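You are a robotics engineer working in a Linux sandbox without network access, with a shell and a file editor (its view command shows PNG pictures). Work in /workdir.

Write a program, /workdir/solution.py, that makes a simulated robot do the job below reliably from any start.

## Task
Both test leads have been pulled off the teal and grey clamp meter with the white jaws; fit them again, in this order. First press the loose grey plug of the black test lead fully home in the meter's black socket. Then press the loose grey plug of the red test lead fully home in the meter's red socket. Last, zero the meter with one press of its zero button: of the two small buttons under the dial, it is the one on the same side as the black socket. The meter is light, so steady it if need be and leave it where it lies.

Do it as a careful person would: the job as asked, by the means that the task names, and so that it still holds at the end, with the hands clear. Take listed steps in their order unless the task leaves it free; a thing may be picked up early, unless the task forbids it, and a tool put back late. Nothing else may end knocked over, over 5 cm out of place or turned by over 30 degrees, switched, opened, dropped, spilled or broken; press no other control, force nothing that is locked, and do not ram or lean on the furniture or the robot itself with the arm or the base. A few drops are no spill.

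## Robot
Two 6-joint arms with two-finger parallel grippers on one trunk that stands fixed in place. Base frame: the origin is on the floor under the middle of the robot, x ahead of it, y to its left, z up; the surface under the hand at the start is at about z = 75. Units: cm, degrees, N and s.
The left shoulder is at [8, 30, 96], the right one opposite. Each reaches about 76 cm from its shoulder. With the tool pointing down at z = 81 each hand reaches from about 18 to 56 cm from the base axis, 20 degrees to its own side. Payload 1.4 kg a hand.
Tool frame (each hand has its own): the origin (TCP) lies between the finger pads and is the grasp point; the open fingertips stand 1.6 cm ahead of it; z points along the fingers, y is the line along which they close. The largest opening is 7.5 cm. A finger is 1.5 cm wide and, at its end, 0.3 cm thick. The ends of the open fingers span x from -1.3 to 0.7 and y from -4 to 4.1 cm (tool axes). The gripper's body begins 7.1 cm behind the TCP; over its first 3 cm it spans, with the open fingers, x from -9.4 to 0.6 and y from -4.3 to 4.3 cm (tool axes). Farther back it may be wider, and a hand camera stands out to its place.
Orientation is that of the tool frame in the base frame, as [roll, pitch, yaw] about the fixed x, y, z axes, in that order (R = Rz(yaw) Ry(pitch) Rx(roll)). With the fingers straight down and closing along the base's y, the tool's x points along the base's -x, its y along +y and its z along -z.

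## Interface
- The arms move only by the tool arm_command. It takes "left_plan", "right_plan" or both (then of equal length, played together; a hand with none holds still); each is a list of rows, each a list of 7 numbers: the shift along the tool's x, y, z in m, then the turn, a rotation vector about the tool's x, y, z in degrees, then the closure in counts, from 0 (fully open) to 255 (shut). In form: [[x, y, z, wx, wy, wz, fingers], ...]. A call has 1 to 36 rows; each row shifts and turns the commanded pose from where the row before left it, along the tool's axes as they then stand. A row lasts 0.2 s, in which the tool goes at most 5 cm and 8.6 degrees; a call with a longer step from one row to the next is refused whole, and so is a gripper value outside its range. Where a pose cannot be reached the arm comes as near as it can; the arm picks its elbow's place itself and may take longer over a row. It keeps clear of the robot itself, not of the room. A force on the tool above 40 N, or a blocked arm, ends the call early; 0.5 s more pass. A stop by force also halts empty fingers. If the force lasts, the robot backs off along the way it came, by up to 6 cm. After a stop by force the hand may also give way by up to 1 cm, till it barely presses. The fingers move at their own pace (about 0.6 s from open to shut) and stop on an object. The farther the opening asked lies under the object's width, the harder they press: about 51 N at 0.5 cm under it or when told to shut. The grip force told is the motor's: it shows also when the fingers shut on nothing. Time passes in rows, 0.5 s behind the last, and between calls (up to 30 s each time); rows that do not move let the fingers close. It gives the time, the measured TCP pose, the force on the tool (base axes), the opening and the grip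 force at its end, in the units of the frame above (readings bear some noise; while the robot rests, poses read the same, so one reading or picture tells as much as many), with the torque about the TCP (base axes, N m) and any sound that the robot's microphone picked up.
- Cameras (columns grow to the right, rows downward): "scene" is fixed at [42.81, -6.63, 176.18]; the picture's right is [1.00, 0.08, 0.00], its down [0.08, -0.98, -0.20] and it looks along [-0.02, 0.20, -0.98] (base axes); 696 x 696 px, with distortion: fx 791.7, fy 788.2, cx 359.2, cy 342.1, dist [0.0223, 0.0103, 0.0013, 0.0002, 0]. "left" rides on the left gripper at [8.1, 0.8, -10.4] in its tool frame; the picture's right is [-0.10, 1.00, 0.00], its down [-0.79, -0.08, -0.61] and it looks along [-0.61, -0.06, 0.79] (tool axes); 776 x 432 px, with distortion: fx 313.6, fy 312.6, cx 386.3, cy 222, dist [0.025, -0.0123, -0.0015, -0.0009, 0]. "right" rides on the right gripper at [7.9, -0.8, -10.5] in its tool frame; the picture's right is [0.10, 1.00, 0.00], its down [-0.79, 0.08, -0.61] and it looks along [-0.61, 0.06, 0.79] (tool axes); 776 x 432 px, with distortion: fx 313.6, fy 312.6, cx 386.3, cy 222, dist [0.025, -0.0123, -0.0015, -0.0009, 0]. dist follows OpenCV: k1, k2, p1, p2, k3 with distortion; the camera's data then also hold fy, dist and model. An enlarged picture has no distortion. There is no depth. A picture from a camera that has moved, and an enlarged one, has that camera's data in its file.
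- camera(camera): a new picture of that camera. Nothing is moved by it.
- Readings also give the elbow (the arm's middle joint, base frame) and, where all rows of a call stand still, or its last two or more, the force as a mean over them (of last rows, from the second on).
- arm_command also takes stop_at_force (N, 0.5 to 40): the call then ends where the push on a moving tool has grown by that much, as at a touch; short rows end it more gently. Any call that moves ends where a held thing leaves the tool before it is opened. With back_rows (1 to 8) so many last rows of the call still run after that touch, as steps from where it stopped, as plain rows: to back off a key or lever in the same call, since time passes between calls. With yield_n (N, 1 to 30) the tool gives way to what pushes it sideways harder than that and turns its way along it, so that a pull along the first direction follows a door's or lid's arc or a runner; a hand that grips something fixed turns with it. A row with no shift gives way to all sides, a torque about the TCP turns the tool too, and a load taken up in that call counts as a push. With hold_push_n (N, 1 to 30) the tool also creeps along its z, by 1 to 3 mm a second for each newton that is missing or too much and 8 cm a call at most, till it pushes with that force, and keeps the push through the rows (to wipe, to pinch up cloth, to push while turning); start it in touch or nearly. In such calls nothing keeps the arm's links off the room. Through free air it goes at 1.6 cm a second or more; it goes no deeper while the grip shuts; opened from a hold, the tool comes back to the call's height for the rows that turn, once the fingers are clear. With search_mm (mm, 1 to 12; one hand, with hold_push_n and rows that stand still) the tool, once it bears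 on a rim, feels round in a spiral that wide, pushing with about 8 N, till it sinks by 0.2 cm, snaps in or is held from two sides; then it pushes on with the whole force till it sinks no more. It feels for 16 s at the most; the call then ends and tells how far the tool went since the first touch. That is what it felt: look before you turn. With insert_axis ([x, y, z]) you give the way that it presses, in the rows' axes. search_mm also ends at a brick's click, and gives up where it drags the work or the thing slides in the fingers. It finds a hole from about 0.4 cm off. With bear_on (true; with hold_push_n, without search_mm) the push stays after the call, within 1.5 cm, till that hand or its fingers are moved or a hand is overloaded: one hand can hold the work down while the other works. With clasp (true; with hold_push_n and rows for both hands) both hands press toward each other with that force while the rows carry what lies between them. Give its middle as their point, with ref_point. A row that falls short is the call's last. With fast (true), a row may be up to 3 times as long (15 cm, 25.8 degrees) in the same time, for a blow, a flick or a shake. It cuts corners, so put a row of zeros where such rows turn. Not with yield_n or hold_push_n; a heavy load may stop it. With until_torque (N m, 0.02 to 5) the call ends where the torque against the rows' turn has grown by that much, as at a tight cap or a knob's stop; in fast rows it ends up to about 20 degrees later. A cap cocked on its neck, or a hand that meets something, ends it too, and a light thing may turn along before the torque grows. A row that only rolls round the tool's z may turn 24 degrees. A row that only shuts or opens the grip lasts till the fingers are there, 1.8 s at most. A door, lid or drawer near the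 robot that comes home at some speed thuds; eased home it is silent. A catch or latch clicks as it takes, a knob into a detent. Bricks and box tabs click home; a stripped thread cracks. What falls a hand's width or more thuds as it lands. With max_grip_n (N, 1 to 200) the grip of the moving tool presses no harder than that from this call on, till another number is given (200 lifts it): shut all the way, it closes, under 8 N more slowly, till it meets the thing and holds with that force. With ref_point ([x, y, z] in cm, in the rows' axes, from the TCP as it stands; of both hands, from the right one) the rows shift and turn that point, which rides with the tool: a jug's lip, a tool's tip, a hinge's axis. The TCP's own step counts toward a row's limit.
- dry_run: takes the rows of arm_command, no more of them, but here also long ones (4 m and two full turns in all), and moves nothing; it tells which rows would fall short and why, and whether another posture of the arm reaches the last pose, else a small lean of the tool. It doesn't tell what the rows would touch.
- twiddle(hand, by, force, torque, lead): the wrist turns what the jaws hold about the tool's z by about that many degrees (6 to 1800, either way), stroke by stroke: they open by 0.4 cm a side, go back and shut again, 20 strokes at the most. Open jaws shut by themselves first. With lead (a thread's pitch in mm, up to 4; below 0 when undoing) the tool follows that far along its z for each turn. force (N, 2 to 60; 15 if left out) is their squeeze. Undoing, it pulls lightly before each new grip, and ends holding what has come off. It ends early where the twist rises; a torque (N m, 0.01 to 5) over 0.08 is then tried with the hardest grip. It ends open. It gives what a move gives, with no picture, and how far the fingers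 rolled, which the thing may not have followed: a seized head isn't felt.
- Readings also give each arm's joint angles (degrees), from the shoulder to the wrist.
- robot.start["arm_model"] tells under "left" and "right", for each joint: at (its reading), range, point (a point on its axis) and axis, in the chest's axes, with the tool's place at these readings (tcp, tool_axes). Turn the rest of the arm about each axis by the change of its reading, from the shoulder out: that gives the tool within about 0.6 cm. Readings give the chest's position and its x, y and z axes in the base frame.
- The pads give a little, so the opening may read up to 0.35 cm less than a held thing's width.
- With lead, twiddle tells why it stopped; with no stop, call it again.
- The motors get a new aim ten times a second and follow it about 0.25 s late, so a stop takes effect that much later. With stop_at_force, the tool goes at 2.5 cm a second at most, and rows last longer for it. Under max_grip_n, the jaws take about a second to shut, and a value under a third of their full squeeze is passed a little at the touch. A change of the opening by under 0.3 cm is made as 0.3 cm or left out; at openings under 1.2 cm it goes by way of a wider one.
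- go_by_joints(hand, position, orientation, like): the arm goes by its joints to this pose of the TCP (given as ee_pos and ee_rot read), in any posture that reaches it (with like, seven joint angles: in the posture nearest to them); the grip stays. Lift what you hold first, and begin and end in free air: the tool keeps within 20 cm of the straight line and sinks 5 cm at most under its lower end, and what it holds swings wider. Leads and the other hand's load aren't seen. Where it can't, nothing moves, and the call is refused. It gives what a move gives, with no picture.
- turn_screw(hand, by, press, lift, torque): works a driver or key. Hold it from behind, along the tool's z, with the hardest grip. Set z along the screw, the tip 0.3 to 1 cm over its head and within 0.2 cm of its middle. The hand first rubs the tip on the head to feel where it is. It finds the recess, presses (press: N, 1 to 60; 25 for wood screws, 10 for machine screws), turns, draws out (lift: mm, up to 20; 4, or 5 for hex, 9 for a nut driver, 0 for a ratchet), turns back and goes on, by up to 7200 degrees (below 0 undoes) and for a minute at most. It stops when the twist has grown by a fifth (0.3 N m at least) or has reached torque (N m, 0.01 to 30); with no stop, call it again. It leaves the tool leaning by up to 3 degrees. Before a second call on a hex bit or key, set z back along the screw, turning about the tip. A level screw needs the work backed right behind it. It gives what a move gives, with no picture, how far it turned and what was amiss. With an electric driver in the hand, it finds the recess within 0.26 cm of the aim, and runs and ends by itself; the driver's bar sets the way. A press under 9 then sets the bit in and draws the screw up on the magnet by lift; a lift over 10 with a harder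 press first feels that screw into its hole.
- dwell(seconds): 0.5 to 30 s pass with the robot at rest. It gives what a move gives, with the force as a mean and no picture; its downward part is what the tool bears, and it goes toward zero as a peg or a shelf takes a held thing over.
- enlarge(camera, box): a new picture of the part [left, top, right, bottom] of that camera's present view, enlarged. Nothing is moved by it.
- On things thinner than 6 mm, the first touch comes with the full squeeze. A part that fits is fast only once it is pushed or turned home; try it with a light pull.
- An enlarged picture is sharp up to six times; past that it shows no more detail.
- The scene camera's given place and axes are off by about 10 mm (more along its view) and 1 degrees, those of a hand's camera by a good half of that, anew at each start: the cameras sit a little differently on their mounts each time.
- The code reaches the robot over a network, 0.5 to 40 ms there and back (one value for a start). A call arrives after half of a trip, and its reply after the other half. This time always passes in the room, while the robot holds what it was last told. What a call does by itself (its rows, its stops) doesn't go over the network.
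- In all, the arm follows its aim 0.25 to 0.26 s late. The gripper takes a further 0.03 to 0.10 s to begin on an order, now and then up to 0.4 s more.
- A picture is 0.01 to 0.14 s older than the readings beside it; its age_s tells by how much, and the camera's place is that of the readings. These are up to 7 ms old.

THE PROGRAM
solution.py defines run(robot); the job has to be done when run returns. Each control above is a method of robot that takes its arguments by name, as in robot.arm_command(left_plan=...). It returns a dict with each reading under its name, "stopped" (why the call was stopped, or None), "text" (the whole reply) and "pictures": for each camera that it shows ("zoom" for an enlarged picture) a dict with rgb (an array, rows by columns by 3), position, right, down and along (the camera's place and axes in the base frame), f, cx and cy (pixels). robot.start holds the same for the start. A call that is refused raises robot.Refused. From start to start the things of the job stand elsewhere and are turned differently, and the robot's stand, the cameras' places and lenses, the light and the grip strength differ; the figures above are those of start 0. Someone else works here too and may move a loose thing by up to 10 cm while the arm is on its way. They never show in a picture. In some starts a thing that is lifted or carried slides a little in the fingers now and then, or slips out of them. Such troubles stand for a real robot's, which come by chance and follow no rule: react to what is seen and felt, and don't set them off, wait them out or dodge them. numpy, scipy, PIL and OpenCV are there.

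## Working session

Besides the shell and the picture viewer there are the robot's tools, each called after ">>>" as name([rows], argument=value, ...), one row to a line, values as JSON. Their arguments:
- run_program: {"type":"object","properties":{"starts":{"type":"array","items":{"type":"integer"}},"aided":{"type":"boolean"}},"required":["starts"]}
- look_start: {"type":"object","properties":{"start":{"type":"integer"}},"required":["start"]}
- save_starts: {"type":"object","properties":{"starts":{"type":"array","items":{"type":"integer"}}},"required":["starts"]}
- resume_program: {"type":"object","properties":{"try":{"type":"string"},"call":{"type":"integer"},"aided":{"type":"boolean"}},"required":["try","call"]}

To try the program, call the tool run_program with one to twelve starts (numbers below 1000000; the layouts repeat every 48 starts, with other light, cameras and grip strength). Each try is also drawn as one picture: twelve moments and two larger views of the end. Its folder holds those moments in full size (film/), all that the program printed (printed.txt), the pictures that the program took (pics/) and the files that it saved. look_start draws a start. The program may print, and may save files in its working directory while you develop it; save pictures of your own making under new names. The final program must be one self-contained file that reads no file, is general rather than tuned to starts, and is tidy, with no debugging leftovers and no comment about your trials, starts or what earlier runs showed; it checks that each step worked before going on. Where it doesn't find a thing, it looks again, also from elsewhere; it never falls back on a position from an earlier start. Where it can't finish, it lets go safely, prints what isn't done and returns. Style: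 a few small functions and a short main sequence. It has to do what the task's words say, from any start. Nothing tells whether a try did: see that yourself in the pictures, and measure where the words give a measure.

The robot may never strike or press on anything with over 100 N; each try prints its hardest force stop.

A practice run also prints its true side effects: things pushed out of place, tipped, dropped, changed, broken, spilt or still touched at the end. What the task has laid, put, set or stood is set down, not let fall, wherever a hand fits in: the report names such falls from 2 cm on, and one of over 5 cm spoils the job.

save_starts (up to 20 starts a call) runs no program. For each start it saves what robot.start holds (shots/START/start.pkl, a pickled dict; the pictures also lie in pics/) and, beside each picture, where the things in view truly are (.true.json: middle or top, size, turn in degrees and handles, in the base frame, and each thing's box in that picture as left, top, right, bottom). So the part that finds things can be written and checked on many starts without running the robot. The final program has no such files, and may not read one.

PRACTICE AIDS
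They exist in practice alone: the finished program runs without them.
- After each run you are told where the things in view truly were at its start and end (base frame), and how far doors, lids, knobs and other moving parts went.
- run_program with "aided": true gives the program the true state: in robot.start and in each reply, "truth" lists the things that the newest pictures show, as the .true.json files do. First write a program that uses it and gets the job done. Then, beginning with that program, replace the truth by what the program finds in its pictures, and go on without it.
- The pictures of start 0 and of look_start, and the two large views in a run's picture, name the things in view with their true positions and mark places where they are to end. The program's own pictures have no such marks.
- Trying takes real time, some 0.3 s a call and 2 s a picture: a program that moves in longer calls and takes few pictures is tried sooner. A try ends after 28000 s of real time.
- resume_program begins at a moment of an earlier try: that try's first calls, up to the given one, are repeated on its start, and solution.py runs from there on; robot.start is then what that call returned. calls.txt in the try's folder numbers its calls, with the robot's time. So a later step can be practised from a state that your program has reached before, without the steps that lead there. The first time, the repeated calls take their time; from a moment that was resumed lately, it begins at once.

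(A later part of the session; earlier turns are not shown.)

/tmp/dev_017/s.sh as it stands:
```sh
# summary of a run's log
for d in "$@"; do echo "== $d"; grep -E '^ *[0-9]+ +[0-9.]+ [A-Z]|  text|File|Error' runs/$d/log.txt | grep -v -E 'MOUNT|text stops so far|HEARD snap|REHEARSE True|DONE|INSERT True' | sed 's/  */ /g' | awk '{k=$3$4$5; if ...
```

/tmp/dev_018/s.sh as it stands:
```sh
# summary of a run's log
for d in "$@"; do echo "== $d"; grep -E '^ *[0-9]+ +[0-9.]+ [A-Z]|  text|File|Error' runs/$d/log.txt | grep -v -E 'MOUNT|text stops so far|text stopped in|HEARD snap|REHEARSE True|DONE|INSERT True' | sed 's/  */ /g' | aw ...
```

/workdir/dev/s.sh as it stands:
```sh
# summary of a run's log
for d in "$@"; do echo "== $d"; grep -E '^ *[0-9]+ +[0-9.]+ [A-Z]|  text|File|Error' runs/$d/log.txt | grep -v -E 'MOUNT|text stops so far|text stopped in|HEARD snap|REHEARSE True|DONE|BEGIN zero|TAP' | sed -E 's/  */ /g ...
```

```bash
cd /workdir; sleep 1; sh dev/s.sh 022_start20 022_start22 022_start24 022_start25
```

```text
== 022_start20

13 SURVEY [62.11 -7.4 78.1 ] h-20 
22 PLUG black [43.15 0.8 75.17] h85 ease 84 
24 GRASP right seat [42.47 1.6 75.43] h92 cost 8.6 flip 0 h97 t12 r-9 right 0 | 30 TAKEN 0.98 | 37 CARRY yaw 78 h64 t40 r-1 | 53 PRESS 16 | 57 PRESS 21 | 63 INSERT True
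65 SURVEY [62.08 -7.3 78.1 ] h-21 
74 PLUG red [46.24 -4.03 75.05] h-46 ease -16 
76 GRASP right seat [44.14 -3.93 75.02] h-41 cost 18.4 flip 0 h-41 t28 r1 right 0 | 82 TAKEN 0.98 | 89 CARRY yaw 6 h-22 t34 r2 | 143 PRESS 16 | 148 INSERT True
150 SURVEY [61.94 -7.34 78.1 ] h-20  | 163 HEARD click
168 SURVEY [61.94 -7.34 78.1 ] h-20  | 168 END
== 022_start22

13 SURVEY [38.94 5.27 78.1 ] h68 
22 PLUG black [29.82 21.05 75.04] h-178 ease 26 
24 GRASP left seat [30.69 21.96 75.24] h-180 cost 5.9 flip 1 h0 t7 r0 right 0 | 30 TAKEN 0.97 | 37 CARRY yaw 126 h8 t-4 r-3 | 47 PRESS 16 | 52 INSERT True
54 SURVEY [38.97 5.25 78.1 ] h68 
63 PLUG red [41.63 -7.24 75.06] h48 free 16 ease -3 lacks 1 
65 GRASP right seat [41.64 -6.86 75.59] h44 cost 1.4 flip 0 h43 t4 r5 right 0 | 71 TAKEN 0.99 | 73 BEGIN draw_lead | 93 CARRY yaw -90 h-23 t18 r-2 | 103 PRESS 16 | 108 INSERT True
110 SURVEY [38.77 4.92 78.1 ] h67  | 125 HEARD click
130 SURVEY [38.77 4.92 78.1 ] h67  | 130 END
== 022_start24

15 SURVEY [48.22 13.9 78.1 ] h98 
24 PLUG black [23.96 1.78 75.01] h34 ease -151 
28 GRASP left seat [24.2 3.1 75.22] h36 cost 11.1 flip 0 h36 t-1 r2 right 0 | 34 TAKEN 0.99 | 41 CARRY yaw 150 h-124 t2 r-0 | 54 PRESS 16 | 59 INSERT True
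61 SURVEY [48.25 13.89 78.1 ] h98 
71 PLUG red [ 35.48 -16.24 75.06] h13 ease -127 
73 GRASP left seat [ 35.09 -14.86 75.6 ] h12 cost 7.7 flip 0 h13 t8 r-8 right 10 | 77 TAKEN 1.02 | 84 CARRY yaw -174 h-92 t19 r-2 | 97 PRESS 16 | 102 INSERT True
104 SURVEY [48.09 13.87 78.1 ] h97  | 116 HEARD click
121 SURVEY [48.09 13.87 78.1 ] h97  | 121 END
== 022_start25

13 SURVEY [45.48 -4.18 78.1 ] h-0 
22 PLUG black [44.2 2.19 75.48] h31 ease -45 
24 GRASP left hand over [42.71 2.56 75.29] h34 cost 18.0 flip 0 h29 t4 r-19 right 0 | 32 TAKEN 0.57 | 35 BEGIN hand_over
43 PRINT AGAIN: the plug is not where it was. | 46 BEGIN lay_down
57 SURVEY [45.48 -4.17 78.1 ] h-0 
66 PLUG black [ 32.62 -11.46 75.41] h10 ease -116 
71 GRASP right hand over [ 31.77 -10.32 75.96] h15 cost 17.8 flip 0 h18 t9 r9 right 0 | 77 TAKEN 0.59 | 80 BEGIN hand_over
88 PRINT AGAIN: the plug is not where it was. | 92 BEGIN lay_down
101 SURVEY [45.48 -4.17 78.1 ] h-0 
110 PLUG black [39.59 -3.04 75.55] h134 ease -24 
112 GRASP right hand over [38.2 -1.32 75.57] h134 cost 14.3 flip 1 h-50 t15 r9 right 0 | 118 TAKEN 0.51 | 121 BEGIN hand_over | 133 TAKEN 1.0 | 141 CARRY yaw 90 h-72 t12 r0 | 154 PRESS 16 | 159 INSERT True
161 SURVEY [45.55 -4.21 78.1 ] h0 
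170 PLUG red [ 38.4 -15.08 75.03] h-4 ease -78 
172 GRASP right seat [ 37.31 -13.84 75.04] h-4 cost 3.4 flip 0 h-4 t2 r3 right 0 | 178 TAKEN 0.97 | 185 CARRY yaw -72 h-73 t6 r-0 | 198 PRESS 16 | 201 PRESS 21 | 206 INSERT True
208 SURVEY [45.49 -4.24 78.1 ] h0  | 220 HEARD click, click
224 SURVEY [45.49 -4.23 78.1 ] h0  | 224 END
```

```bash
cd /workdir; wc -l dev/p*.py dev/hook.py; cat dev/p1_geom.py dev/p2_shapes.py
```

```text
   94 dev/p1_geom.py
   55 dev/p2_shapes.py
  409 dev/p3_vision.py
  240 dev/p4_arm.py
  311 dev/p5_plan.py
  385 dev/p6_job.py
   68 dev/hook.py
 1562 total
"""Fits both test leads to the clamp meter, black before red, and then presses its zero button."""
from itertools import product
from typing import Callable, NamedTuple

import cv2
import numpy as np
from scipy.optimize import least_squares, nnls
from scipy.spatial.transform import Rotation

X, Y, Z = np.eye(3)
inv, norm = np.linalg.inv, np.linalg.norm


class Trouble(Exception):
    """A step did not work this time."""


def need(value, trouble):
    if value is None or isinstance(value, (bool, np.bool_)) and not value:
        raise Trouble(trouble)
    return value


# ---------------------------------------------------------------- geometry (cm, degrees; poses may come in stacks)

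def unit(v):
    return v / norm(v, axis=-1, keepdims=True)


def turn(vector):
    return Rotation.from_rotvec(np.reshape(vector, (-1, 3)), degrees=True).as_matrix().reshape(*np.shape(vector), 3)


def spin(degrees, axis):
    return turn(np.multiply.outer(degrees, axis))


def turn_of(R):
    return Rotation.from_matrix(R).as_rotvec(degrees=True)


def frame(origin=(0, 0, 0), R=np.eye(3)):
    T = np.zeros((*np.broadcast_shapes(np.shape(origin)[:-1], R.shape[:-2]), 4, 4))
    T[..., :3, :3], T[..., :3, 3], T[..., 3, 3] = R, origin, 1
    return T


def apply(T, points):
    origin = T[..., :3, 3] if np.ndim(points) == 1 else T[..., None, :3, 3]
    return np.asarray(points, float) @ T[..., :3, :3].swapaxes(-1, -2) + origin


def shifted(T, by):
    return frame(T[..., :3, 3] + by, T[..., :3, :3])


def angle(a, b):
    return np.degrees(np.arccos(np.clip((unit(a) * unit(b)).sum(-1), -1, 1)))


def degrees_between(A, B):
    return np.degrees(np.arccos(np.clip(((A * B)[..., :3, :3].sum((-1, -2)) - 1) / 2, -1, 1)))


def bearing(v):
    return np.degrees(np.arctan2(v[..., 1], v[..., 0]))


def ramp(value, zero, one):
    return np.clip((value - zero) / (one - zero), 0, 1)


def grid(*axes):
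    """Every combination of the values, one array for each axis."""
    return np.array(list(product(*axes)), float).T


def balls(points, radius=0.0):
    return np.concatenate([points, np.broadcast_to(radius, points.shape[:-1])[..., None]], -1)


def clearance(things, solids):
    """The gap between balls and solids, which are boxes with rounded edges: pose, lowest corner, highest corner, radius."""
    gaps = np.full(things.shape[:-2], np.inf)
    for pose, low, high, radius in solids:
        local = apply(inv(pose), things[..., :3])
        beyond = np.maximum(low - local, local - high)
        gaps = np.minimum(gaps, (norm(np.maximum(beyond, 0), axis=-1) + np.minimum(beyond.max(-1), 0) - things[..., 3]).min(-1) - radius)
    return gaps


def apart(a, b):
    a, b = a[..., :, None, :], b[..., None, :, :]
    return (norm(a[..., :3] - b[..., :3], axis=-1) - a[..., 3] - b[..., 3]).min((-1, -2))


# ---------------------------------------------------------------- shapes, as sets of convex parts

def rings(profile, axis=Z, origin=(0, 0, 0)):
    """A turned part from (place along the axis, radius) pairs."""
    a = np.linspace(0, 2 * np.pi, 32, endpoint=False)[:, None]
    circle = np.cos(a) * Y + np.sin(a) * np.cross(axis, Y)
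    return np.vstack([origin + s * axis + r * circle for s, r in profile])


def block(xs, ys, zs):
    return np.array(list(product(xs, ys, zs)), float)


def plug_parts(height, tail_height, neck, length):
    """Origin under the barrel, z up the barrel, x along the tail."""
    up = tail_height * Z
    return {"barrel": rings([(0, 0.35), (0.2, 0.55), (height - 0.229, 0.55), (height - 0.023, 0.416)]),
            "cap": rings([(height - 0.023, 0.416), (height, 0.416)]),
            "neck": rings([(0, 0.513), (neck, 0.513), (neck + 0.218, 0.394)], X, up),
            "tail": rings([(neck + 0.218, 0.394), (length, 0.295)], X, up),
            "lead": rings([(length, 0.18), (length + 0.7, 0.18)], X, up)}


def finger_parts(gap):
    """Both fingers in the tool frame: the slim end of each, and its thick root."""
    def section(side, z, front, thickness):
        pad, rear = gap / 2 + 0.015 * (1.45 - z), -0.57 - 0.79 * (1.45 - z)
        return [(front, side * pad, z), (front, side * (pad + thickness), z), (rear, side * pad, z), (rear, side * (pad + 0.3), z)]

    parts = {}
    for side in (-1, 1):
        kink = section(side, -1.264, 0.705, 0.726)
        parts["end", side] = np.array(section(side, 1.45, 0.69, 0.288) + kink)
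        parts["root", side] = np.array(kink + section(side, -3.15, 0.79, 1.392))
    return parts


TABLE = 75.0
PLUG_SIZES = {"black": (2.903, 2.38, 1.613, 3.24), "red": (1.591, 1.061, 2.066, 4.105)}
BODY = ("barrel", "neck", "tail")
PLUGS = {colour: plug_parts(*sizes) for colour, sizes in PLUG_SIZES.items()}

# The meter's origin is on its face between the sockets, with x toward the jaws and z out of the face.
SOCKETS = {"black": 0.99 * Y, "red": -1.21 * Y}
SEATED = 0.2
ZERO = np.array([3.5, 1.1, 0.146])
METER = {**{colour: rings([(0, 0.54), (0.08, 0.54)], Z, place) for colour, place in SOCKETS.items()},
         "zero": block((3.15, 3.85), (0.305, 1.895), (0, 0.146)),
         "hold": block((3.15, 3.85), (-1.895, -0.305), (0, 0.146)),
         "dial": rings([(0, 1.627), (0.55, 1.627)], Z, 6.5 * X),
         "bezel": block((9.96, 13.05), (-2.4, 2.4), (0, 0.05)),
         "screen": block((10.3, 12.705), (-2.056, 2.056), (0.05,)),
         "panel": np.vstack([block((x,), (-y, y), (-0.155, 0)) for x, y in ((-1.26, 2.16), (4.09, 2.487), (13.5, 2.62))])}
```

```bash
cd /workdir; cat dev/p3_vision.py
```

```text
# ---------------------------------------------------------------- pictures

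def wood_pixels(log):
    warm, green = log[..., 0] - log[..., 2], log[..., 1] - (log[..., 0] + log[..., 2]) / 2
    return (warm > 0.12) & (warm < 0.75) & (abs(green) < 0.12) & (log[..., 1] > 4.3), warm, green


def colour_cast(picture):
    """Gains that give the bench's wood the same hue in every camera."""
    wood, warm, green = wood_pixels(np.log(picture["rgb"] + 8.0))
    warm, green = np.median(warm[wood]) - 0.29, np.median(green[wood]) - 0.02
    return np.exp([-warm / 2, -green, warm / 2])


class View:
    """An enlarged picture, colour-balanced, with its pinhole camera, the outlines of what hides things, and parts that ride on them."""

    def __init__(self, picture, cast, fix):
        self.axes = np.array([picture["right"], picture["down"], picture["along"]]) @ fix[:3, :3].T
        self.position = apply(fix, picture["position"])
        self.f, self.centre = picture["f"], np.array([picture["cx"], picture["cy"]])
        rgb = cv2.GaussianBlur(((picture["rgb"] + 8.0) * cast).astype(np.float32), (0, 0), 0.8)
        wood = wood_pixels(np.log(rgb[::3, ::3]))[0]
        self.rgb = rgb / (np.median(rgb[::3, ::3, 1][wood]) if wood.mean() > 0.05 else 170)
        self.size = np.array(rgb.shape[1::-1])
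        self.hidden, self.riders = [], []

    def project(self, points):
        p = (points - self.position) @ self.axes.T
        return self.f * p[..., :2] / np.maximum(p[..., 2:], 0.5) + self.centre

    def scale(self, point):
        """Pixels per cm at a point."""
        return self.f / max((point - self.position) @ self.axes[2], 0.5)

    def on_level(self, pixel, height):
        ray = np.append((pixel - self.centre) / self.f, 1) @ self.axes
        return self.position + ray * (height - self.position[2]) / min(ray[2], -0.05)

    def sample(self, pixels):
        pixels = pixels.astype(np.float32)
        return cv2.remap(self.rgb, pixels[..., 0], pixels[..., 1], cv2.INTER_LINEAR, borderMode=cv2.BORDER_REPLICATE)

    def hull(self, pose, part):
        """Outline of a convex part: its vertex numbers and their pixels."""
        pixels = self.project(apply(pose, part))
        order = cv2.convexHull(pixels.astype(np.float32), returnPoints=False)[:, 0]
        return order, pixels[order]

    def planes(self):
        planes = colours(self.rgb)
        for plane, polygon in product(planes.values(), self.hidden):
            cv2.fillConvexPoly(plane, np.round(polygon).astype(np.int32), 0)
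        return planes


def colours(rgb):
    """How much each pixel looks grey, red, dark, teal and wooden, from 0 to 1."""
    r, g, b = np.moveaxis(np.log(rgb), -1, 0)
    warm, green = r - b, g - (r + b) / 2
    plain = ramp(warm, 0.12, 0.0) * ramp(warm, -0.75, -0.55) * ramp(abs(green), 0.16, 0.10)
    return {"grey": plain * ramp(g, -1.25, -0.9),
            "red": ramp(r - g, 0.25, 0.45),
            "black": ramp(np.maximum(r, g), -0.55, -0.95) * ramp(g - r, 0.55, 0.35),
            "teal": ramp(g - r, 0.3, 0.55) * ramp(b - g, 0.4, 0.25),
            "wood": ramp(warm, 0.05, 0.17) * ramp(r - g, 0.4, 0.28) * ramp(g, -0.9, -0.6)}


def outside(polygon, pixels):
    """Signed distance of pixels from a convex polygon, positive outside."""
    edges = np.roll(polygon, -1, 0) - polygon
    normals = edges[:, ::-1] * [1, -1] / (norm(edges, axis=1)[:, None] + 1e-9)
    return (pixels @ normals.T - (polygon * normals).sum(1)).max(1)


def outline(view, pose, parts, name, step, covers=()):
    """Samples along the visible outline of one part: model points and outward normals in the picture."""
    order, polygon = view.hull(pose, parts[name])
    edges = np.roll(polygon, -1, 0) - polygon
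    lengths = norm(edges, axis=1)
    ends = np.cumsum(lengths)
    scale = view.scale(apply(pose, parts[name].mean(0)))
    along = np.arange(step * scale / 2, ends[-1], step * scale)[:2000]
    k = np.searchsorted(ends, along)
    share = (1 - (ends[k] - along) / lengths[k])[:, None]
    points = parts[name][order[k]] * (1 - share) + parts[name][np.roll(order, -1)[k]] * share
    pixels = view.project(apply(pose, points))
    seen = ((pixels > 4) & (pixels < view.size - 5)).all(1)
    for cover in covers:
        seen &= outside(view.hull(pose, parts[cover])[1], pixels) > 0.02 * scale
    for cover in view.hidden + [view.hull(pose, part)[1] for part in view.riders]:
        seen &= outside(cover, pixels) > 0.06 * scale
    return points[seen], (edges[k][:, ::-1] * [1, -1] / lengths[k, None])[seen]


def find_edges(view, pixels, normals, reach, rate):
    """Along each normal, the offset of the best edge within reach, and how good it is."""
    offsets = np.arange(-np.ceil(reach) - 4, np.ceil(reach) + 5)
    strip = view.sample(pixels[:, None] + offsets[:, None] * normals[:, None])
    inner, outer = strip[:, :-6], strip[:, 6:]
    slope = norm(strip[:, 4:-2] - strip[:, 2:-4], axis=-1)
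    peak = np.zeros(slope.shape, bool)
    peak[:, 1:-1] = (slope[:, 1:-1] >= slope[:, :-2]) & (slope[:, 1:-1] > slope[:, 2:])
    worth = peak * rate(inner, outer) * slope / (slope + 0.12)
    k = (worth * np.exp(-0.5 * (offsets[3:-3] / reach) ** 2)).argmax(1).clip(1, slope.shape[1] - 2)
    rows = np.arange(len(k))
    before, at, after = slope[rows, k - 1], slope[rows, k], slope[rows, k + 1]
    return offsets[3:-3][k] + np.clip((after - before) / (4 * at - 2 * before - 2 * after + 1e-6), -0.5, 0.5), worth[rows, k]


def match(view, pose, model, reach):
    """Model outline points, their normals, the edges found for them and the weights of these."""
    found = []
    for points, normals, rate in model(view, pose):
        if len(points):
            pixels = view.project(apply(pose, points))
            offsets, worth = find_edges(view, pixels, normals, reach, rate)
            found.append((points, normals, pixels + offsets[:, None] * normals, ramp(worth, 0.05, 0.3)))
    return [np.concatenate(column) for column in zip(*found)] if found else None


def fit(view, pose, model, reaches, slack=(3, 3, 3, 30, 30, 30), prior=None):
    """Pull a model onto the picture's edges; gives the pose, the share of its outline found, and the count."""
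    prior = pose if prior is None else prior
    scale = view.scale(pose[:3, 3])
    for reach in reaches:
        reach = max(reach * scale, 2.5)
        found = match(view, pose, model, reach)
        if found is None or found[3].sum() < 8:
            return pose, 0.0, 0
        points, normals, edges, weights = found

        def moved(step):
            return pose @ frame(step[:3], turn(step[3:]))

        def misses(T):
            return ((view.project(apply(T, points)) - edges) * normals).sum(1)

        def residuals(step):
            T = moved(step)
            drift = inv(prior) @ T
            miss = misses(T) / max(reach / 5, 0.6)
            return np.concatenate([np.sqrt(weights * np.log1p(miss ** 2)) * np.sign(miss),
                                   np.append(drift[:3, 3], turn_of(drift[:3, :3])) / slack])

        pose = moved(least_squares(residuals, np.zeros(6), method="lm", x_scale=[1, 1, 1, 20, 20, 20], max_nfev=60).x)
    good = weights * (abs(misses(pose)) < max(1.2, 0.02 * scale))
    return pose, good.mean(), good.sum()


def contrast(channels, sign):
    """Rates edges that get brighter (sign 1) or darker (sign -1) toward the outside."""
    def rate(inner, outer):
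        return ramp(sign * np.log(outer[..., channels].mean(-1) / inner[..., channels].mean(-1)), 0.05, 0.3)
    return rate


def plug_model(colour, shaded=False):
    parts = PLUGS[colour]

    def body_edge(inner, outer):
        within, beyond = colours(inner), colours(outer)
        return np.maximum(within["grey"] * (1 - 0.5 * beyond["grey"]), shaded * within["black"] * (1 - beyond["black"]) * contrast([0, 1, 2], 1)(inner, outer))

    def cap_edge(inner, outer):
        return contrast([1], 1)(inner, outer) * (1 - 0.7 * colours(inner)["grey"] * colours(outer)["grey"] * ramp(inner[..., 1], 0.5, 0.8))

    def model(view, pose):
        for name in BODY:
            yield *outline(view, pose, parts, name, 0.07, [n for n in parts if n != name]), body_edge
        if angle(pose[:3, 2], view.position - apply(pose, parts["cap"].mean(0))) < 82:
            yield *outline(view, pose, parts, "cap", 0.06), cap_edge
    return model


def meter_model(view, pose):
    def on_panel(inner, outer):
        return contrast([1, 2], 1)(inner, outer) * colours(outer)["grey"]

    def panel_edge(inner, outer):
        return colours(inner)["grey"] * contrast([0], -1)(inner, outer) * ramp(np.log(outer[..., 1] / outer[..., 0]), 0.1, 0.3)

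    for name in ("black", "red", "zero", "hold"):
        yield *outline(view, pose, METER, name, 0.08, ["dial"]), on_panel
    yield *outline(view, pose, METER, "dial", 0.3), on_panel
    yield *outline(view, pose, METER, "bezel", 0.3, ["dial"]), on_panel
    yield *outline(view, pose, METER, "screen", 0.3, ["dial"]), contrast([1], -1)
    points, normals = outline(view, pose, METER, "panel", 0.15, ["dial", "zero", "hold"])
    keep = (points[:, 0] < 9.5) & ((points[:, 0] > -0.9) | (abs(points[:, 1]) < 1.8))
    yield points[keep], normals[keep], panel_edge


def finger_model(gap):
    parts = finger_parts(gap)

    def edge(inner, outer):
        return np.maximum(contrast([0], 1)(inner, outer), contrast([2], 1)(inner, outer)) * ramp(inner.max(-1), 0.75, 0.55)

    def model(view, pose):
        for name in parts:
            points, normals = outline(view, pose, parts, name, 0.06, [n for n in parts if n != name])
            keep = points[:, 2] > -1.6
            yield points[keep], normals[keep], edge
    return model


def stencils(polygons, size):
    """A function that draws the mask of some of these convex outlines."""
    def mask(*names, grow=0):
        drawn = np.zeros(size, np.uint8)
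        for name in names:
            cv2.fillConvexPoly(drawn, cv2.convexHull(np.round(polygons[name] * 16).astype(np.int32)), 1, shift=4)
        return cv2.dilate(drawn, np.ones((3, 3), np.uint8), iterations=round(grow)).astype(np.float32)
    return mask


def spread(mask, least=1):
    return mask / max(mask.sum(), least)


def peaks(area, pattern, apart):
    """Slide a pattern over an area; gives the score and the place of the two best matches."""
    scores = cv2.matchTemplate(area.astype(np.float32), np.dstack(list(pattern.values())).astype(np.float32), cv2.TM_CCORR)
    for _ in range(2):
        _, score, _, spot = cv2.minMaxLoc(scores)
        yield score, np.array(spot)
        cv2.circle(scores, spot, int(apart), -1, -1)


def plug_search(colour):
    def search(view, place, turns, radius):
        """For each attitude, the best scores and poses within radius of place, by the colours of the plug and around it."""
        density = 8 if radius < 8 else 5.6
        k, reach, half = density / view.scale(place), int(radius * density), int(5.5 * density)
        corner, planes = np.round((view.project(place) + 0.5) * k - 0.5) - reach, view.planes()
        area = cv2.resize(np.dstack([planes[name] for name in ("grey", "wood", colour)]), None, fx=k, fy=k, interpolation=cv2.INTER_AREA)
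        area = cv2.warpAffine(area, np.column_stack([np.eye(2), half - corner]), (2 * (reach + half) + 1,) * 2)
        for R in turns:
            mask = stencils({name: (view.project(place + part @ R.T) - view.project(place)) * k + half for name, part in PLUGS[colour].items()}, (2 * half + 1,) * 2)
            cap = mask("cap") * (angle(R[:, 2], view.position - place) < 82)
            body, lead = spread(mask(*BODY) * (1 - cap)), mask("lead") * (1 - mask(*BODY))
            around = spread(mask(*BODY, grow=0.4 * density) * (1 - mask(*PLUGS[colour])))
            pattern = {"grey": 0.7 * body - 0.5 * around, "wood": 0.5 * around - 0.4 * body,
                       colour: 0.3 * spread(cap, density ** 2 / 5) + 0.3 * spread(lead, density ** 2 / 8) - 0.5 * body}
            for score, spot in peaks(area, pattern, 3 * density):
                yield score, frame(view.on_level((corner + spot + 0.5) / k - 0.5, place[2]), R)
    return search


def detail(image):
    return cv2.GaussianBlur(image, (0, 0), 0.8) - cv2.GaussianBlur(image, (0, 0), 2.5)


def meter_search(view, place, turns, radius):
    """For each attitude and height, the best scores and poses within radius of place, by the picture as it falls on the face's plane."""
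    density, corner, size = 5, np.array([-2.4, -3.2]), (33, 82)
    mask = stencils({name: (part[:, :2] - corner) * density for name, part in dict(METER, case=block((-2.2, 12), (-3, 3), (0,))).items()}, size)
    dark = mask("black", "zero", "hold", "dial")
    face, marks = spread(mask("panel") * (1 - dark) * (1 - mask("red", "bezel"))), detail(1.5 * mask("screen") - mask("bezel") - dark)
    pattern = {"grey": 0.4 * face - 0.2 * spread(dark), "teal": 0.4 * spread(mask("case") * (1 - mask("panel"))) - 0.4 * face,
               "red": 0.3 * spread(mask("red")) - 0.3 * face, "black": 0.15 * spread(mask("black")) + 0.15 * spread(mask("dial")) - 0.3 * face,
               "light": 0.7 * marks / abs(marks).sum()}
    planes = dict(view.planes(), light=np.log(view.rgb.max(-1)))
    planes = [cv2.blur(planes[name], (int(view.scale(place) / 8 + 1),) * 2) for name in pattern]
    reach, distance = int(radius * density), norm(view.position - place)
    lattice = np.dstack(np.meshgrid(np.arange(-reach, size[1] + reach), np.arange(-reach, size[0] + reach), 0)) / density + [*corner, 0]
    for R, level in product(turns, range(-int(60 / distance), int(60 / distance) + 1)):
        pose = frame(place + level * distance / 20 * Z, R)
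        pixels = view.project(apply(pose, lattice)).astype(np.float32)
        *area, light = (cv2.remap(plane, pixels, None, cv2.INTER_LINEAR) for plane in planes)
        for score, spot in peaks(np.dstack([*area, np.clip(detail(light) / 0.1, -1, 1)]), pattern, 3 * density):
            yield score, pose @ frame(np.append(spot - reach, 0) / density)


def likeliest(found):
    return [pose for _, pose in sorted(found, key=lambda pair: -pair[0])]


def attitudes(yaws, rolls=(0,), pitches=(0,)):
    yaw, roll, pitch = grid(yaws, rolls, pitches)
    return spin(yaw, Z) @ spin(pitch, Y) @ spin(roll, X)


class Thing(NamedTuple):
    """How a thing is recognised: a coarse colour pattern finds it, an outline model gives its pose."""
    name: str
    search: Callable
    attitudes: list
    model: Callable
    corners: np.ndarray
    height: float


RESTING, HANGING = attitudes(range(0, 360, 15), range(-80, 81, 20)), attitudes(range(0, 360, 15), range(-60, 61, 30), (30, 55, 80))
THE_METER = Thing("meter", meter_search, [attitudes(range(0, 360, 5))], meter_model, block((-1.5, 7), (-2.5, 2.5), (0,)), TABLE + 3.1)
THE_PLUG = {colour: Thing(colour, plug_search(colour), [RESTING, HANGING], plug_model(colour),
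                          np.vstack([parts["barrel"][::4], parts["tail"][::4]]), TABLE) for colour, parts in PLUGS.items()}
LEAD_STEP = 0.7


def best_fit(view, model, guesses, reaches=(0.5, 0.4, 0.3, 0.2, 0.1, 0.05, 0.03), **options):
    return max((fit(view, guess, model, reaches, **options) for guess in guesses), key=lambda result: result[1] * result[2])


def wears_colour(view, colour, plug):
    """Whether the cap and the lead of a plug have this colour."""
    parts = PLUGS[colour]
    spots = np.vstack([0.5 * (parts[name] + parts[name].mean(0))[::8] for name in ("cap", "lead")])
    return (colours(view.sample(view.project(apply(plug, spots))[None]))["red"].mean() > 0.3) == (colour == "red")


def trace_lead(view, colour, plug):
    """Follow a lead from its plug for as long as it shows; gives its points and how clearly each one shows."""
    r, g, _ = np.moveaxis(np.log(view.rgb), -1, 0)
    plane = (r - g if colour == "red" else -np.maximum(r, g) - colours(view.rgb)["teal"]).astype(np.float32)
    neck, end = view.project(apply(plug, block((0, PLUG_SIZES[colour][3]), (0,), (PLUG_SIZES[colour][1],))))
    paths, headings, scores = np.array([[[*end, 1]]]), np.radians([bearing(end - neck)]), np.zeros(1)
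    best, bends, scale = (0, paths[0]), np.radians(np.arange(-24, 25, 6)), view.scale(plug[:3, 3])
    for _ in range(60):
        parents, bend = np.repeat(np.arange(len(scores)), len(bends)), np.tile(bends, len(scores))
        headings = headings[parents] + bend
        ahead = np.column_stack([np.cos(headings), np.sin(headings)]) * scale
        tips = paths[parents, -1, :2] + LEAD_STEP * ahead
        across = (tips[:, None] + np.array([[-0.45], [0], [0.45]]) * (ahead[:, None, ::-1] * [1, -1])).astype(np.float32)
        left, middle, right = cv2.remap(plane, across[..., 0], across[..., 1], cv2.INTER_LINEAR, borderMode=cv2.BORDER_REPLICATE).T
        marks = np.column_stack([tips, ramp(middle - np.maximum(left, right), 0.05, 0.45)])
        scores = scores[parents] + marks[:, 2] - 0.35 - 2 * bend ** 2
        order = np.argsort(-scores)
        cells = np.round(np.column_stack([tips / scale / 0.15, headings / 0.2]))[order]
        keep = order[np.sort(np.unique(cells, axis=0, return_index=True)[1])[:150]]
        paths, headings, scores = np.concatenate([paths[parents[keep]], marks[keep, None]], 1), headings[keep], scores[keep]
        best = max(best, (scores[0], paths[0]), key=lambda pair: pair[0])
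    return np.array([view.on_level(mark[:2], TABLE + 1.2) for mark in best[1]]), best[1][:, 2]


def bare_spots(view):
    """Places on the bench with nothing thicker than a lead around them."""
    places = block(np.arange(24, 56, 2), np.arange(-30, 31, 2), (TABLE,))
    scale = view.scale(places.mean(0))
    wood = cv2.blur(colours(view.rgb)["wood"], (int(1.5 * scale),) * 2) > 0.45
    room = cv2.distanceTransform(wood.astype(np.uint8), cv2.DIST_L2, 5) / scale
    columns, rows = np.clip(view.project(places), 0, view.size - 1).astype(int).T
    return places[room[rows, columns] >= min(5.5, room[rows, columns].max() - 1)]


class Link:
    """The robot's controls, with a record of what its microphone has picked up."""

    def __init__(self, robot):
        self.robot, self.start, self.sounds = robot, robot.start, ""

    def call(self, control, **arguments):
        try:
            reply = getattr(self.robot, control)(**arguments)
        except self.robot.Refused as refusal:
            raise Trouble(f"the robot refused: {refusal}")
        self.sounds += " " + str(reply.get("heard") or "")
        return reply


class Camera:
    """A camera that takes enlarged pictures of given places and finds things in them."""

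    def __init__(self, link, name):
        picture = link.start["pictures"][name]
        self.link, self.name, self.cast = link, name, colour_cast(picture)
        self.size, self.f, self.centre = np.array(picture["rgb"].shape[1::-1]), picture["f"], np.array([picture["cx"], picture["cy"]])
        self.told = frame(picture["position"], np.array([picture["right"], picture["down"], picture["along"]]).T)
        self.fix, self.hidden = np.eye(4), []

    def look(self, points, margin, covers=(), riders=()):
        local = apply(inv(self.fix @ self.told), points)
        depth = np.maximum(local[:, 2:], 3)
        pixels, margin = self.f * local[:, :2] / depth + self.centre, margin * self.f / np.median(depth)
        low, high = pixels.min(0) - margin, pixels.max(0) + margin
        half = self.size / 2 * np.clip(((high - low) / self.size).max(), 1 / 6, 1)
        middle = np.clip((low + high) / 2, half, self.size - half)
        reply = self.link.call("enlarge", camera=self.name, box=[int(round(v)) for v in (*(middle - half), *(middle + half))])
        view = View(reply["pictures"]["zoom"], self.cast, self.fix)
        view.hidden, view.riders = [view.hull(np.eye(4), part)[1] for part in (*self.hidden, *covers)], riders
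        return view

    def recognise(self, thing, guess, radius, covers=(), riders=(), turns=()):
        """The thing's pose if it lies within radius of the guess, turned about as guessed or as in turns; else None."""
        view = self.look(apply(guess, thing.corners), radius, covers, riders)
        nods, yaws = grid((-7, 0, 7), range(-12, 13, 4))
        found = likeliest(thing.search(view, guess[:3, 3], [*spin(nods, view.axes[0]) @ guess[:3, :3] @ spin(yaws, Z), *turns], radius))[:5]
        pose, share, count = best_fit(view, thing.model, [guess, frame(found[0][:3, 3], guess[:3, :3])] + found)
        sound = share > 0.5 if thing is THE_METER else share > 0.6 and wears_colour(view, thing.name, pose)
        return pose if sound and count > 40 else None

    def follow(self, thing, guess, covers=(), riders=()):
        """The pose of a thing that is known to within a few millimetres, or None."""
        pose, share, count = best_fit(self.look(apply(guess, thing.corners), 0.8, covers, riders), thing.model, [guess])
        return pose if share > 0.7 and count > 40 else self.recognise(thing, guess, 4, covers, riders)

    def hunt(self, thing, xs, ys, radius, covers=(), riders=()):
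        """Go over a grid of cells, then look closely at the likeliest places; gives the thing's pose or None."""
        views = [(self.look(cell + block((-radius, radius), (-radius, radius), (0,)), 3, covers), cell) for cell in block(xs, ys, (thing.height,))]
        for turns in thing.attitudes:
            tried = []
            for guess in likeliest(pair for view, cell in views for pair in thing.search(view, cell, turns[::2], radius + 0.5)):
                if len(tried) < 6 and all(norm(guess[:3, 3] - place) > 3 for place in tried):
                    tried.append(guess[:3, 3])
                    pose = self.recognise(thing, guess, 2.5, covers, riders, () if thing is THE_METER else turns)
                    if pose is not None:
                        return pose
        return None
```

```bash
cd /workdir; cat dev/p4_arm.py
```

```text
# ---------------------------------------------------------------- the arms

SHOULDER = {"left": np.array([6.0, 30, 96]), "right": np.array([6.0, -30, 96])}
OTHER = {"left": "right", "right": "left"}
LINKS, HAND, WRIST_BEND = np.array([26.39, 25.22, 7.39]), np.array([4.4, 0, 16.72]), 13.78
LIMITS = np.array([[-120, -80, 10, -84, -80, -113], [120, 100, 150, 84, 80, 113]])
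PLAY = np.array([0.7, 1.6, 1.2, 1.6, 1.4, 1.2])
STIFFNESS = np.array([1.4, 1.35, 1.35, 0.135, 0.135, 0.1])
DOWN = np.diag([-1.0, 1, -1])
TIP = np.array([0.69, 0, 1.45])
HOVER = 6.0
TRUNK = [(np.eye(4), (-50, -60, 0), (18, 60, 86.2), 0)] + [(frame(place), -96 * Z, 0 * Z, 8) for place in SHOULDER.values()]


def tool(origin, heading, tilt=0.0, roll=0.0):
    """A pose with the fingers down, leaning by tilt toward heading, that is, away from the hand's camera."""
    return frame(origin, spin(heading, Z) @ spin(tilt, -Y) @ spin(roll, X) @ DOWN)


def heading_of(T):
    return bearing(np.cross(T[..., :3, 1], Z))


def joints_of(side, T):
    """Swing, shoulder, elbow, and the wrist's pitch, yaw and roll for a tool pose; the elbow is 0 if out of reach."""
    upper, fore, short = LINKS
    wrist = apply(T, -HAND) - SHOULDER[side]
    R = spin(bearing(wrist), -Z) @ T[..., :3, :3]
    pitch, yaw = np.arctan2(R[..., 0, 2], R[..., 2, 2]) % (2 * np.pi), np.arcsin(np.clip(R[..., 1, 2], -1, 1))
    out, up = norm(wrist[..., :2], axis=-1) - 2 - short * np.sin(pitch), wrist[..., 2] - short * np.cos(pitch)
    elbow = np.arccos(np.clip((out ** 2 + up ** 2 - upper ** 2 - fore ** 2) / (2 * upper * fore), -1, 1))
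    shoulder = np.arctan2(out, up) - np.arctan2(fore * np.sin(elbow), upper + fore * np.cos(elbow))
    bend, roll = pitch - shoulder - elbow - np.radians(WRIST_BEND), np.arctan2(R[..., 1, 0], R[..., 1, 1])
    return np.stack([bearing(wrist), *np.degrees([shoulder, elbow, bend, yaw, roll])], -1)


def skeleton(side, joints):
    """The elbow and the two joints of the wrist."""
    slopes = np.cumsum(joints[..., 1:4] + WRIST_BEND * Z, -1)
    return apply(frame(SHOULDER[side], spin(joints[..., 0], Z)), np.cumsum(spin(slopes, Y) @ Z * LINKS[:, None], -2) + 2 * X)


def pose_at(side, joints):
    R = spin(joints[..., 0], Z) @ spin(joints[..., 1:4].sum(-1) + WRIST_BEND, Y) @ spin(joints[..., 4], -X) @ spin(joints[..., 5], Z)
    return frame(skeleton(side, joints)[..., 2, :] + R @ HAND, R)


def levers(side, T, point):
    """How a point of the tool moves for a degree of each joint."""
    joints = joints_of(side, T)
    return 10 * (apply(pose_at(side, joints + 0.1 * np.eye(6)), point) - apply(pose_at(side, joints), point))


def trunk_room(T):
    return clearance(balls(apply(T, [(7.8, 0, -11), (-3.9, 0, -6.4), (-1.6, 0, -1.1)]), (1.5, 5.2, 2.6)), TRUNK)


def leeway(side, T):
    """Degrees to the nearest joint limit, or their like to the trunk; the camera meets the forearm before the wrist's own limit."""
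    q = joints_of(side, T)
    margins = np.minimum((q - LIMITS[0]) * [1, 1, 0.6, 1, 1, 1], LIMITS[1] - q)
    return np.min([margins.min(-1), 72 + abs(q[..., 5]) / 4 - q[..., 3], 3 * trunk_room(T) - 3], 0)


def roomy_shift(side, T, shift):
    """This shift of the tool, with as much of a shift aside as the joints ask."""
    asides = block((-1, -0.5, 0, 0.5, 1), (-1, -0.5, 0, 0.5, 1), (0,)) * 0.7 * norm(shift)
    return shift + asides[(leeway(side, shifted(T, shift + asides)).clip(max=8) - norm(asides, axis=1)).argmax()]


def hover(side, T, height=HOVER):
    """Above a tool pose, and back from it as it leans, so that the camera has the place in sight."""
    return shifted(T, roomy_shift(side, T, height * Z - 4 * T[:3, 2] * [1, 1, 0]))


def between(A, B, share):
    step = turn_of(A[:3, :3].T @ B[:3, :3])
    return frame(A[:3, 3] + np.multiply.outer(share, B[:3, 3] - A[:3, 3]), A[:3, :3] @ spin(share, step))


def steps(A, B, length, rotation=6.0):
    count = max(norm(B[:3, 3] - A[:3, 3]) / length, degrees_between(A, B) / rotation, 1e-6)
    return list(between(A, B, np.linspace(0, 1, int(np.ceil(count)) + 1)[1:]))


def paced(path, length, rotation):
    """Poses along a path, evenly spaced by at most length and rotation, with a gentle start and end."""
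    sizes = np.maximum(norm(np.diff(path[:, :3, 3], axis=0), axis=1) / length, degrees_between(path[1:], path[:-1]) / rotation) + 1e-6
    ends = np.cumsum([0, *sizes])
    paces = np.cumsum([0.4] + [1] * int(ends[-1]) + [0.5, 0.2])
    places = np.interp(paces * ends[-1] / paces[-1], ends, np.arange(len(ends))).clip(0, len(sizes) - 1e-9)
    return [between(path[int(place)], path[int(place) + 1], place % 1) for place in places]


def route(side, A, B):
    """The way from one pose to another by the joints, clear of the trunk and never lower than the straight way."""
    start, end = joints_of(side, np.array([A, B]))
    shares = np.linspace(0, 1, int(abs(end - start).max() / 2) + 3)[1:-1]
    path = pose_at(side, start + shares[:, None] * (end - start))
    path[:, 2, 3] = np.maximum(path[:, 2, 3], A[2, 3] + shares * (B[2, 3] - A[2, 3]))
    path[:, 0, 3] += np.maximum(0, min(2.5, trunk_room(A), trunk_room(B)) - trunk_room(path))
    return np.array([A, *path, B])


class Arm(Camera):
    """One arm with its camera: `aim` is the commanded pose, `pose` the one that is read, `held` that of a plug in the fingers,
    and `drift` how far from where the scene camera shows them things lie for this arm."""

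    def __init__(self, link, side):
        super().__init__(link, side)
        self.side, self.outward, self.opening = side, np.sign(SHOULDER[side][1]), 7.5
        self.mount, self.calibrated, self.senses, self.drift = np.eye(4), False, np.ones(6), np.zeros(3)
        self.way = self.colour = self.held = self.taken = self.awaited = None
        self.aim = self.tool_pose(link.start)
        self.lens = inv(self.aim) @ self.told
        self.read(link.start)

    def tool_pose(self, reply):
        return frame(reply[self.side + "_ee_pos"], Rotation.from_euler("xyz", reply[self.side + "_ee_rot"], degrees=True).as_matrix())

    def read(self, reply):
        self.reply, self.pose, self.gap = reply, self.tool_pose(reply), reply[self.side + "_finger_gap"]
        self.told, self.fix = self.pose @ self.lens, self.pose @ self.mount @ inv(self.pose)
        self.hidden = [apply(self.pose, part) for part in finger_parts(self.gap).values()]

    def plan(self, poses):
        path, closure = np.array([self.aim, *poses]), int(np.clip(round(255 * (1 - self.opening / 7.5)), 0, 255))
        return {self.side + "_plan": [[*map(float, step[:3, 3] / 100), *map(float, turn_of(step[:3, :3])), closure] for step in inv(path[:-1]) @ path[1:]]}

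    def play(self, poses):
        """Run through poses, one row each."""
        need(not self.awaited or self.awaited not in self.link.sounds, "the awaited sound has come")
        for first in range(0, len(poses), 36):
            self.read(self.link.call("arm_command", **self.plan(poses[first:first + 36])))
            stopped, short = self.reply["stopped"], "short by" in self.reply["text"]
            self.aim = self.pose if stopped or short else poses[first:first + 36][-1]
            need(not stopped, f"the {self.side} arm has {stopped}")
            need(not short or norm((poses[-1] - self.pose)[:3, 3]) < 4 and degrees_between(poses[-1], self.pose) < 12, "a pose is out of reach")

    def until(self, sound, action):
        """Do something, but move no more once the sound is heard; tells whether it was."""
        self.awaited, self.link.sounds = sound, self.link.sounds.replace(sound, "")
        try:
            action()
        except Trouble:
            if sound not in self.link.sounds:
                raise
        finally:
            self.awaited = None
        return sound in self.link.sounds

    def slide(self, shift, length=1.5):
        self.play(steps(self.aim, shifted(self.aim, shift), length))

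    def travel(self, goal, length=4.0):
        self.play(paced(route(self.side, self.aim, goal), length, 2 * length))
        if norm(self.aim[:3, 3] - self.pose[:3, 3]) > 3.5 or degrees_between(self.aim, self.pose) > 9:
            self.aim = self.pose

    def rise(self, shift):
        self.slide(roomy_shift(self.side, self.aim, shift))

    def park(self):
        rest = tool((25, 45 * self.outward, 94), 35 * self.outward, 15)
        if norm(self.aim[:3, 3] - rest[:3, 3]) > 3:
            self.travel(rest)

    def settle(self, goal, way):
        """Come to rest at goal with every joint's friction taken up as for going on along way."""
        aim = self.aim @ inv(self.pose) @ goal
        joints, further = joints_of(self.side, np.array([aim, shifted(aim, way)]))
        rates = further - joints + [0.15, 0.06, 0.15, -0.06, 0, 0.5]
        self.way, self.senses = way, np.sign(rates - 0.3 * np.sign(rates[0]) * np.eye(6)[4])
        before = pose_at(self.side, joints - self.senses * PLAY)
        above = shifted(before, min(0, (self.aim - before)[:3, 3] @ way + 1) * way)
        self.play(steps(self.aim, above, 1.5) + steps(above, before, 1.5) + [before, *between(before, aim, np.array([0.4, 0.7, 0.9, 1, 1]))])

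    def nudge(self, shift, length=0.5):
        """Shift the fingertips after settling, without turning any joint back."""
        joints = joints_of(self.side, self.aim)
        trials = pose_at(self.side, joints + np.diag(self.senses))
        effects = np.hstack([apply(trials, TIP) - apply(self.aim, TIP), 0.035 * turn_of(trials[:, :3, :3] @ self.aim[:3, :3].T)])
        goal = pose_at(self.side, joints + self.senses * nnls(effects.T, np.append(shift, np.zeros(3)))[0])
        self.play(steps(self.aim, goal, length) + [goal])

    def grip(self, opening):
        self.opening = opening
        self.play([self.aim] * 3)

    def release(self):
        """Open a little, and back off the way the hand came."""
        self.colour = self.held = None
        if self.opening == 0 and self.gap > 0.2:
            self.grip(min(7.5, 1.2 * self.gap + 0.6))
        if self.way is not None:
            way, self.way, start = self.way, None, self.pose
            self.slide(-(HOVER - 1) * way, 1.0)
            for _ in range(2):
                gone = (start - self.pose)[:3, 3] @ way
                if gone < HOVER - 1:
                    self.rise((gone - HOVER) * way)

    def press(self, point, force):
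        """Bear straight down with a point of the tool, winding each joint up by as much as it gives under that force; then ease off."""
        aim, joints = joints_of(self.side, np.array([self.aim, self.pose]))
        wound = joints - force * levers(self.side, self.pose, point)[:, 2] / np.radians(100) / STIFFNESS
        self.play(list(pose_at(self.side, np.vstack([np.linspace(aim, wound, 20)[1:], [wound] * 3, np.linspace(wound, joints, 12)[1:]]))))

    def advance(self, spot, beyond):
        """Bring the fingertips on to a spot, aiming somewhat beyond it."""
        for _ in range(2):
            miss = spot - apply(self.pose, TIP)
            if miss @ self.way > 0.2:
                self.nudge(miss + beyond * self.way, 0.3)

    def tap(self, spot):
        """Press the fingertips on to a spot in small steps, taking back at each what they have skidded."""
        for _ in range(18):
            miss = spot - apply(self.pose, TIP)
            self.nudge(miss + (0.2 - miss @ self.way) * self.way)

    def flinch(self):
        """Lift the fingertips by the shoulder alone."""
        self.play(steps(self.aim, pose_at(self.side, joints_of(self.side, self.pose) - 3 * np.eye(6)[1]), 1, 3))

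    def calibrate(self):
        """Find how the camera sits on its mount from the fingertips it shows, over a few backgrounds if need be."""
        self.opening, fits = 2.6, []
        for x, y, heading in ((33, 20, -30), (30, 12, -50), (38, 10, -30), (28, 26, 0)):
            if all(share < 0.85 for share, _ in fits):
                self.travel(tool((x, y * self.outward, 91), heading * self.outward, 5))
                self.fix, self.hidden = np.eye(4), []
                view = self.look(apply(self.pose, block((-1, 0.7), (-1.3, 1.3), (-0.5, 1.45))), 1.8)
                starts = self.pose @ frame(np.array([0 * X, 0.8 * X, -0.8 * X, 0.6 * Y, -0.6 * Y]))
                pose, share, _ = best_fit(view, finger_model(self.gap), starts, (1.0, 0.8, 0.5, 0.3, 0.2, 0.1, 0.05),
                                          slack=(1, 1, 1, 0.3, 0.3, 0.3), prior=self.pose)
                fits.append((share, inv(pose) @ self.pose))
        self.mount, self.calibrated = max(fits, key=lambda pair: pair[0])[1], True
```

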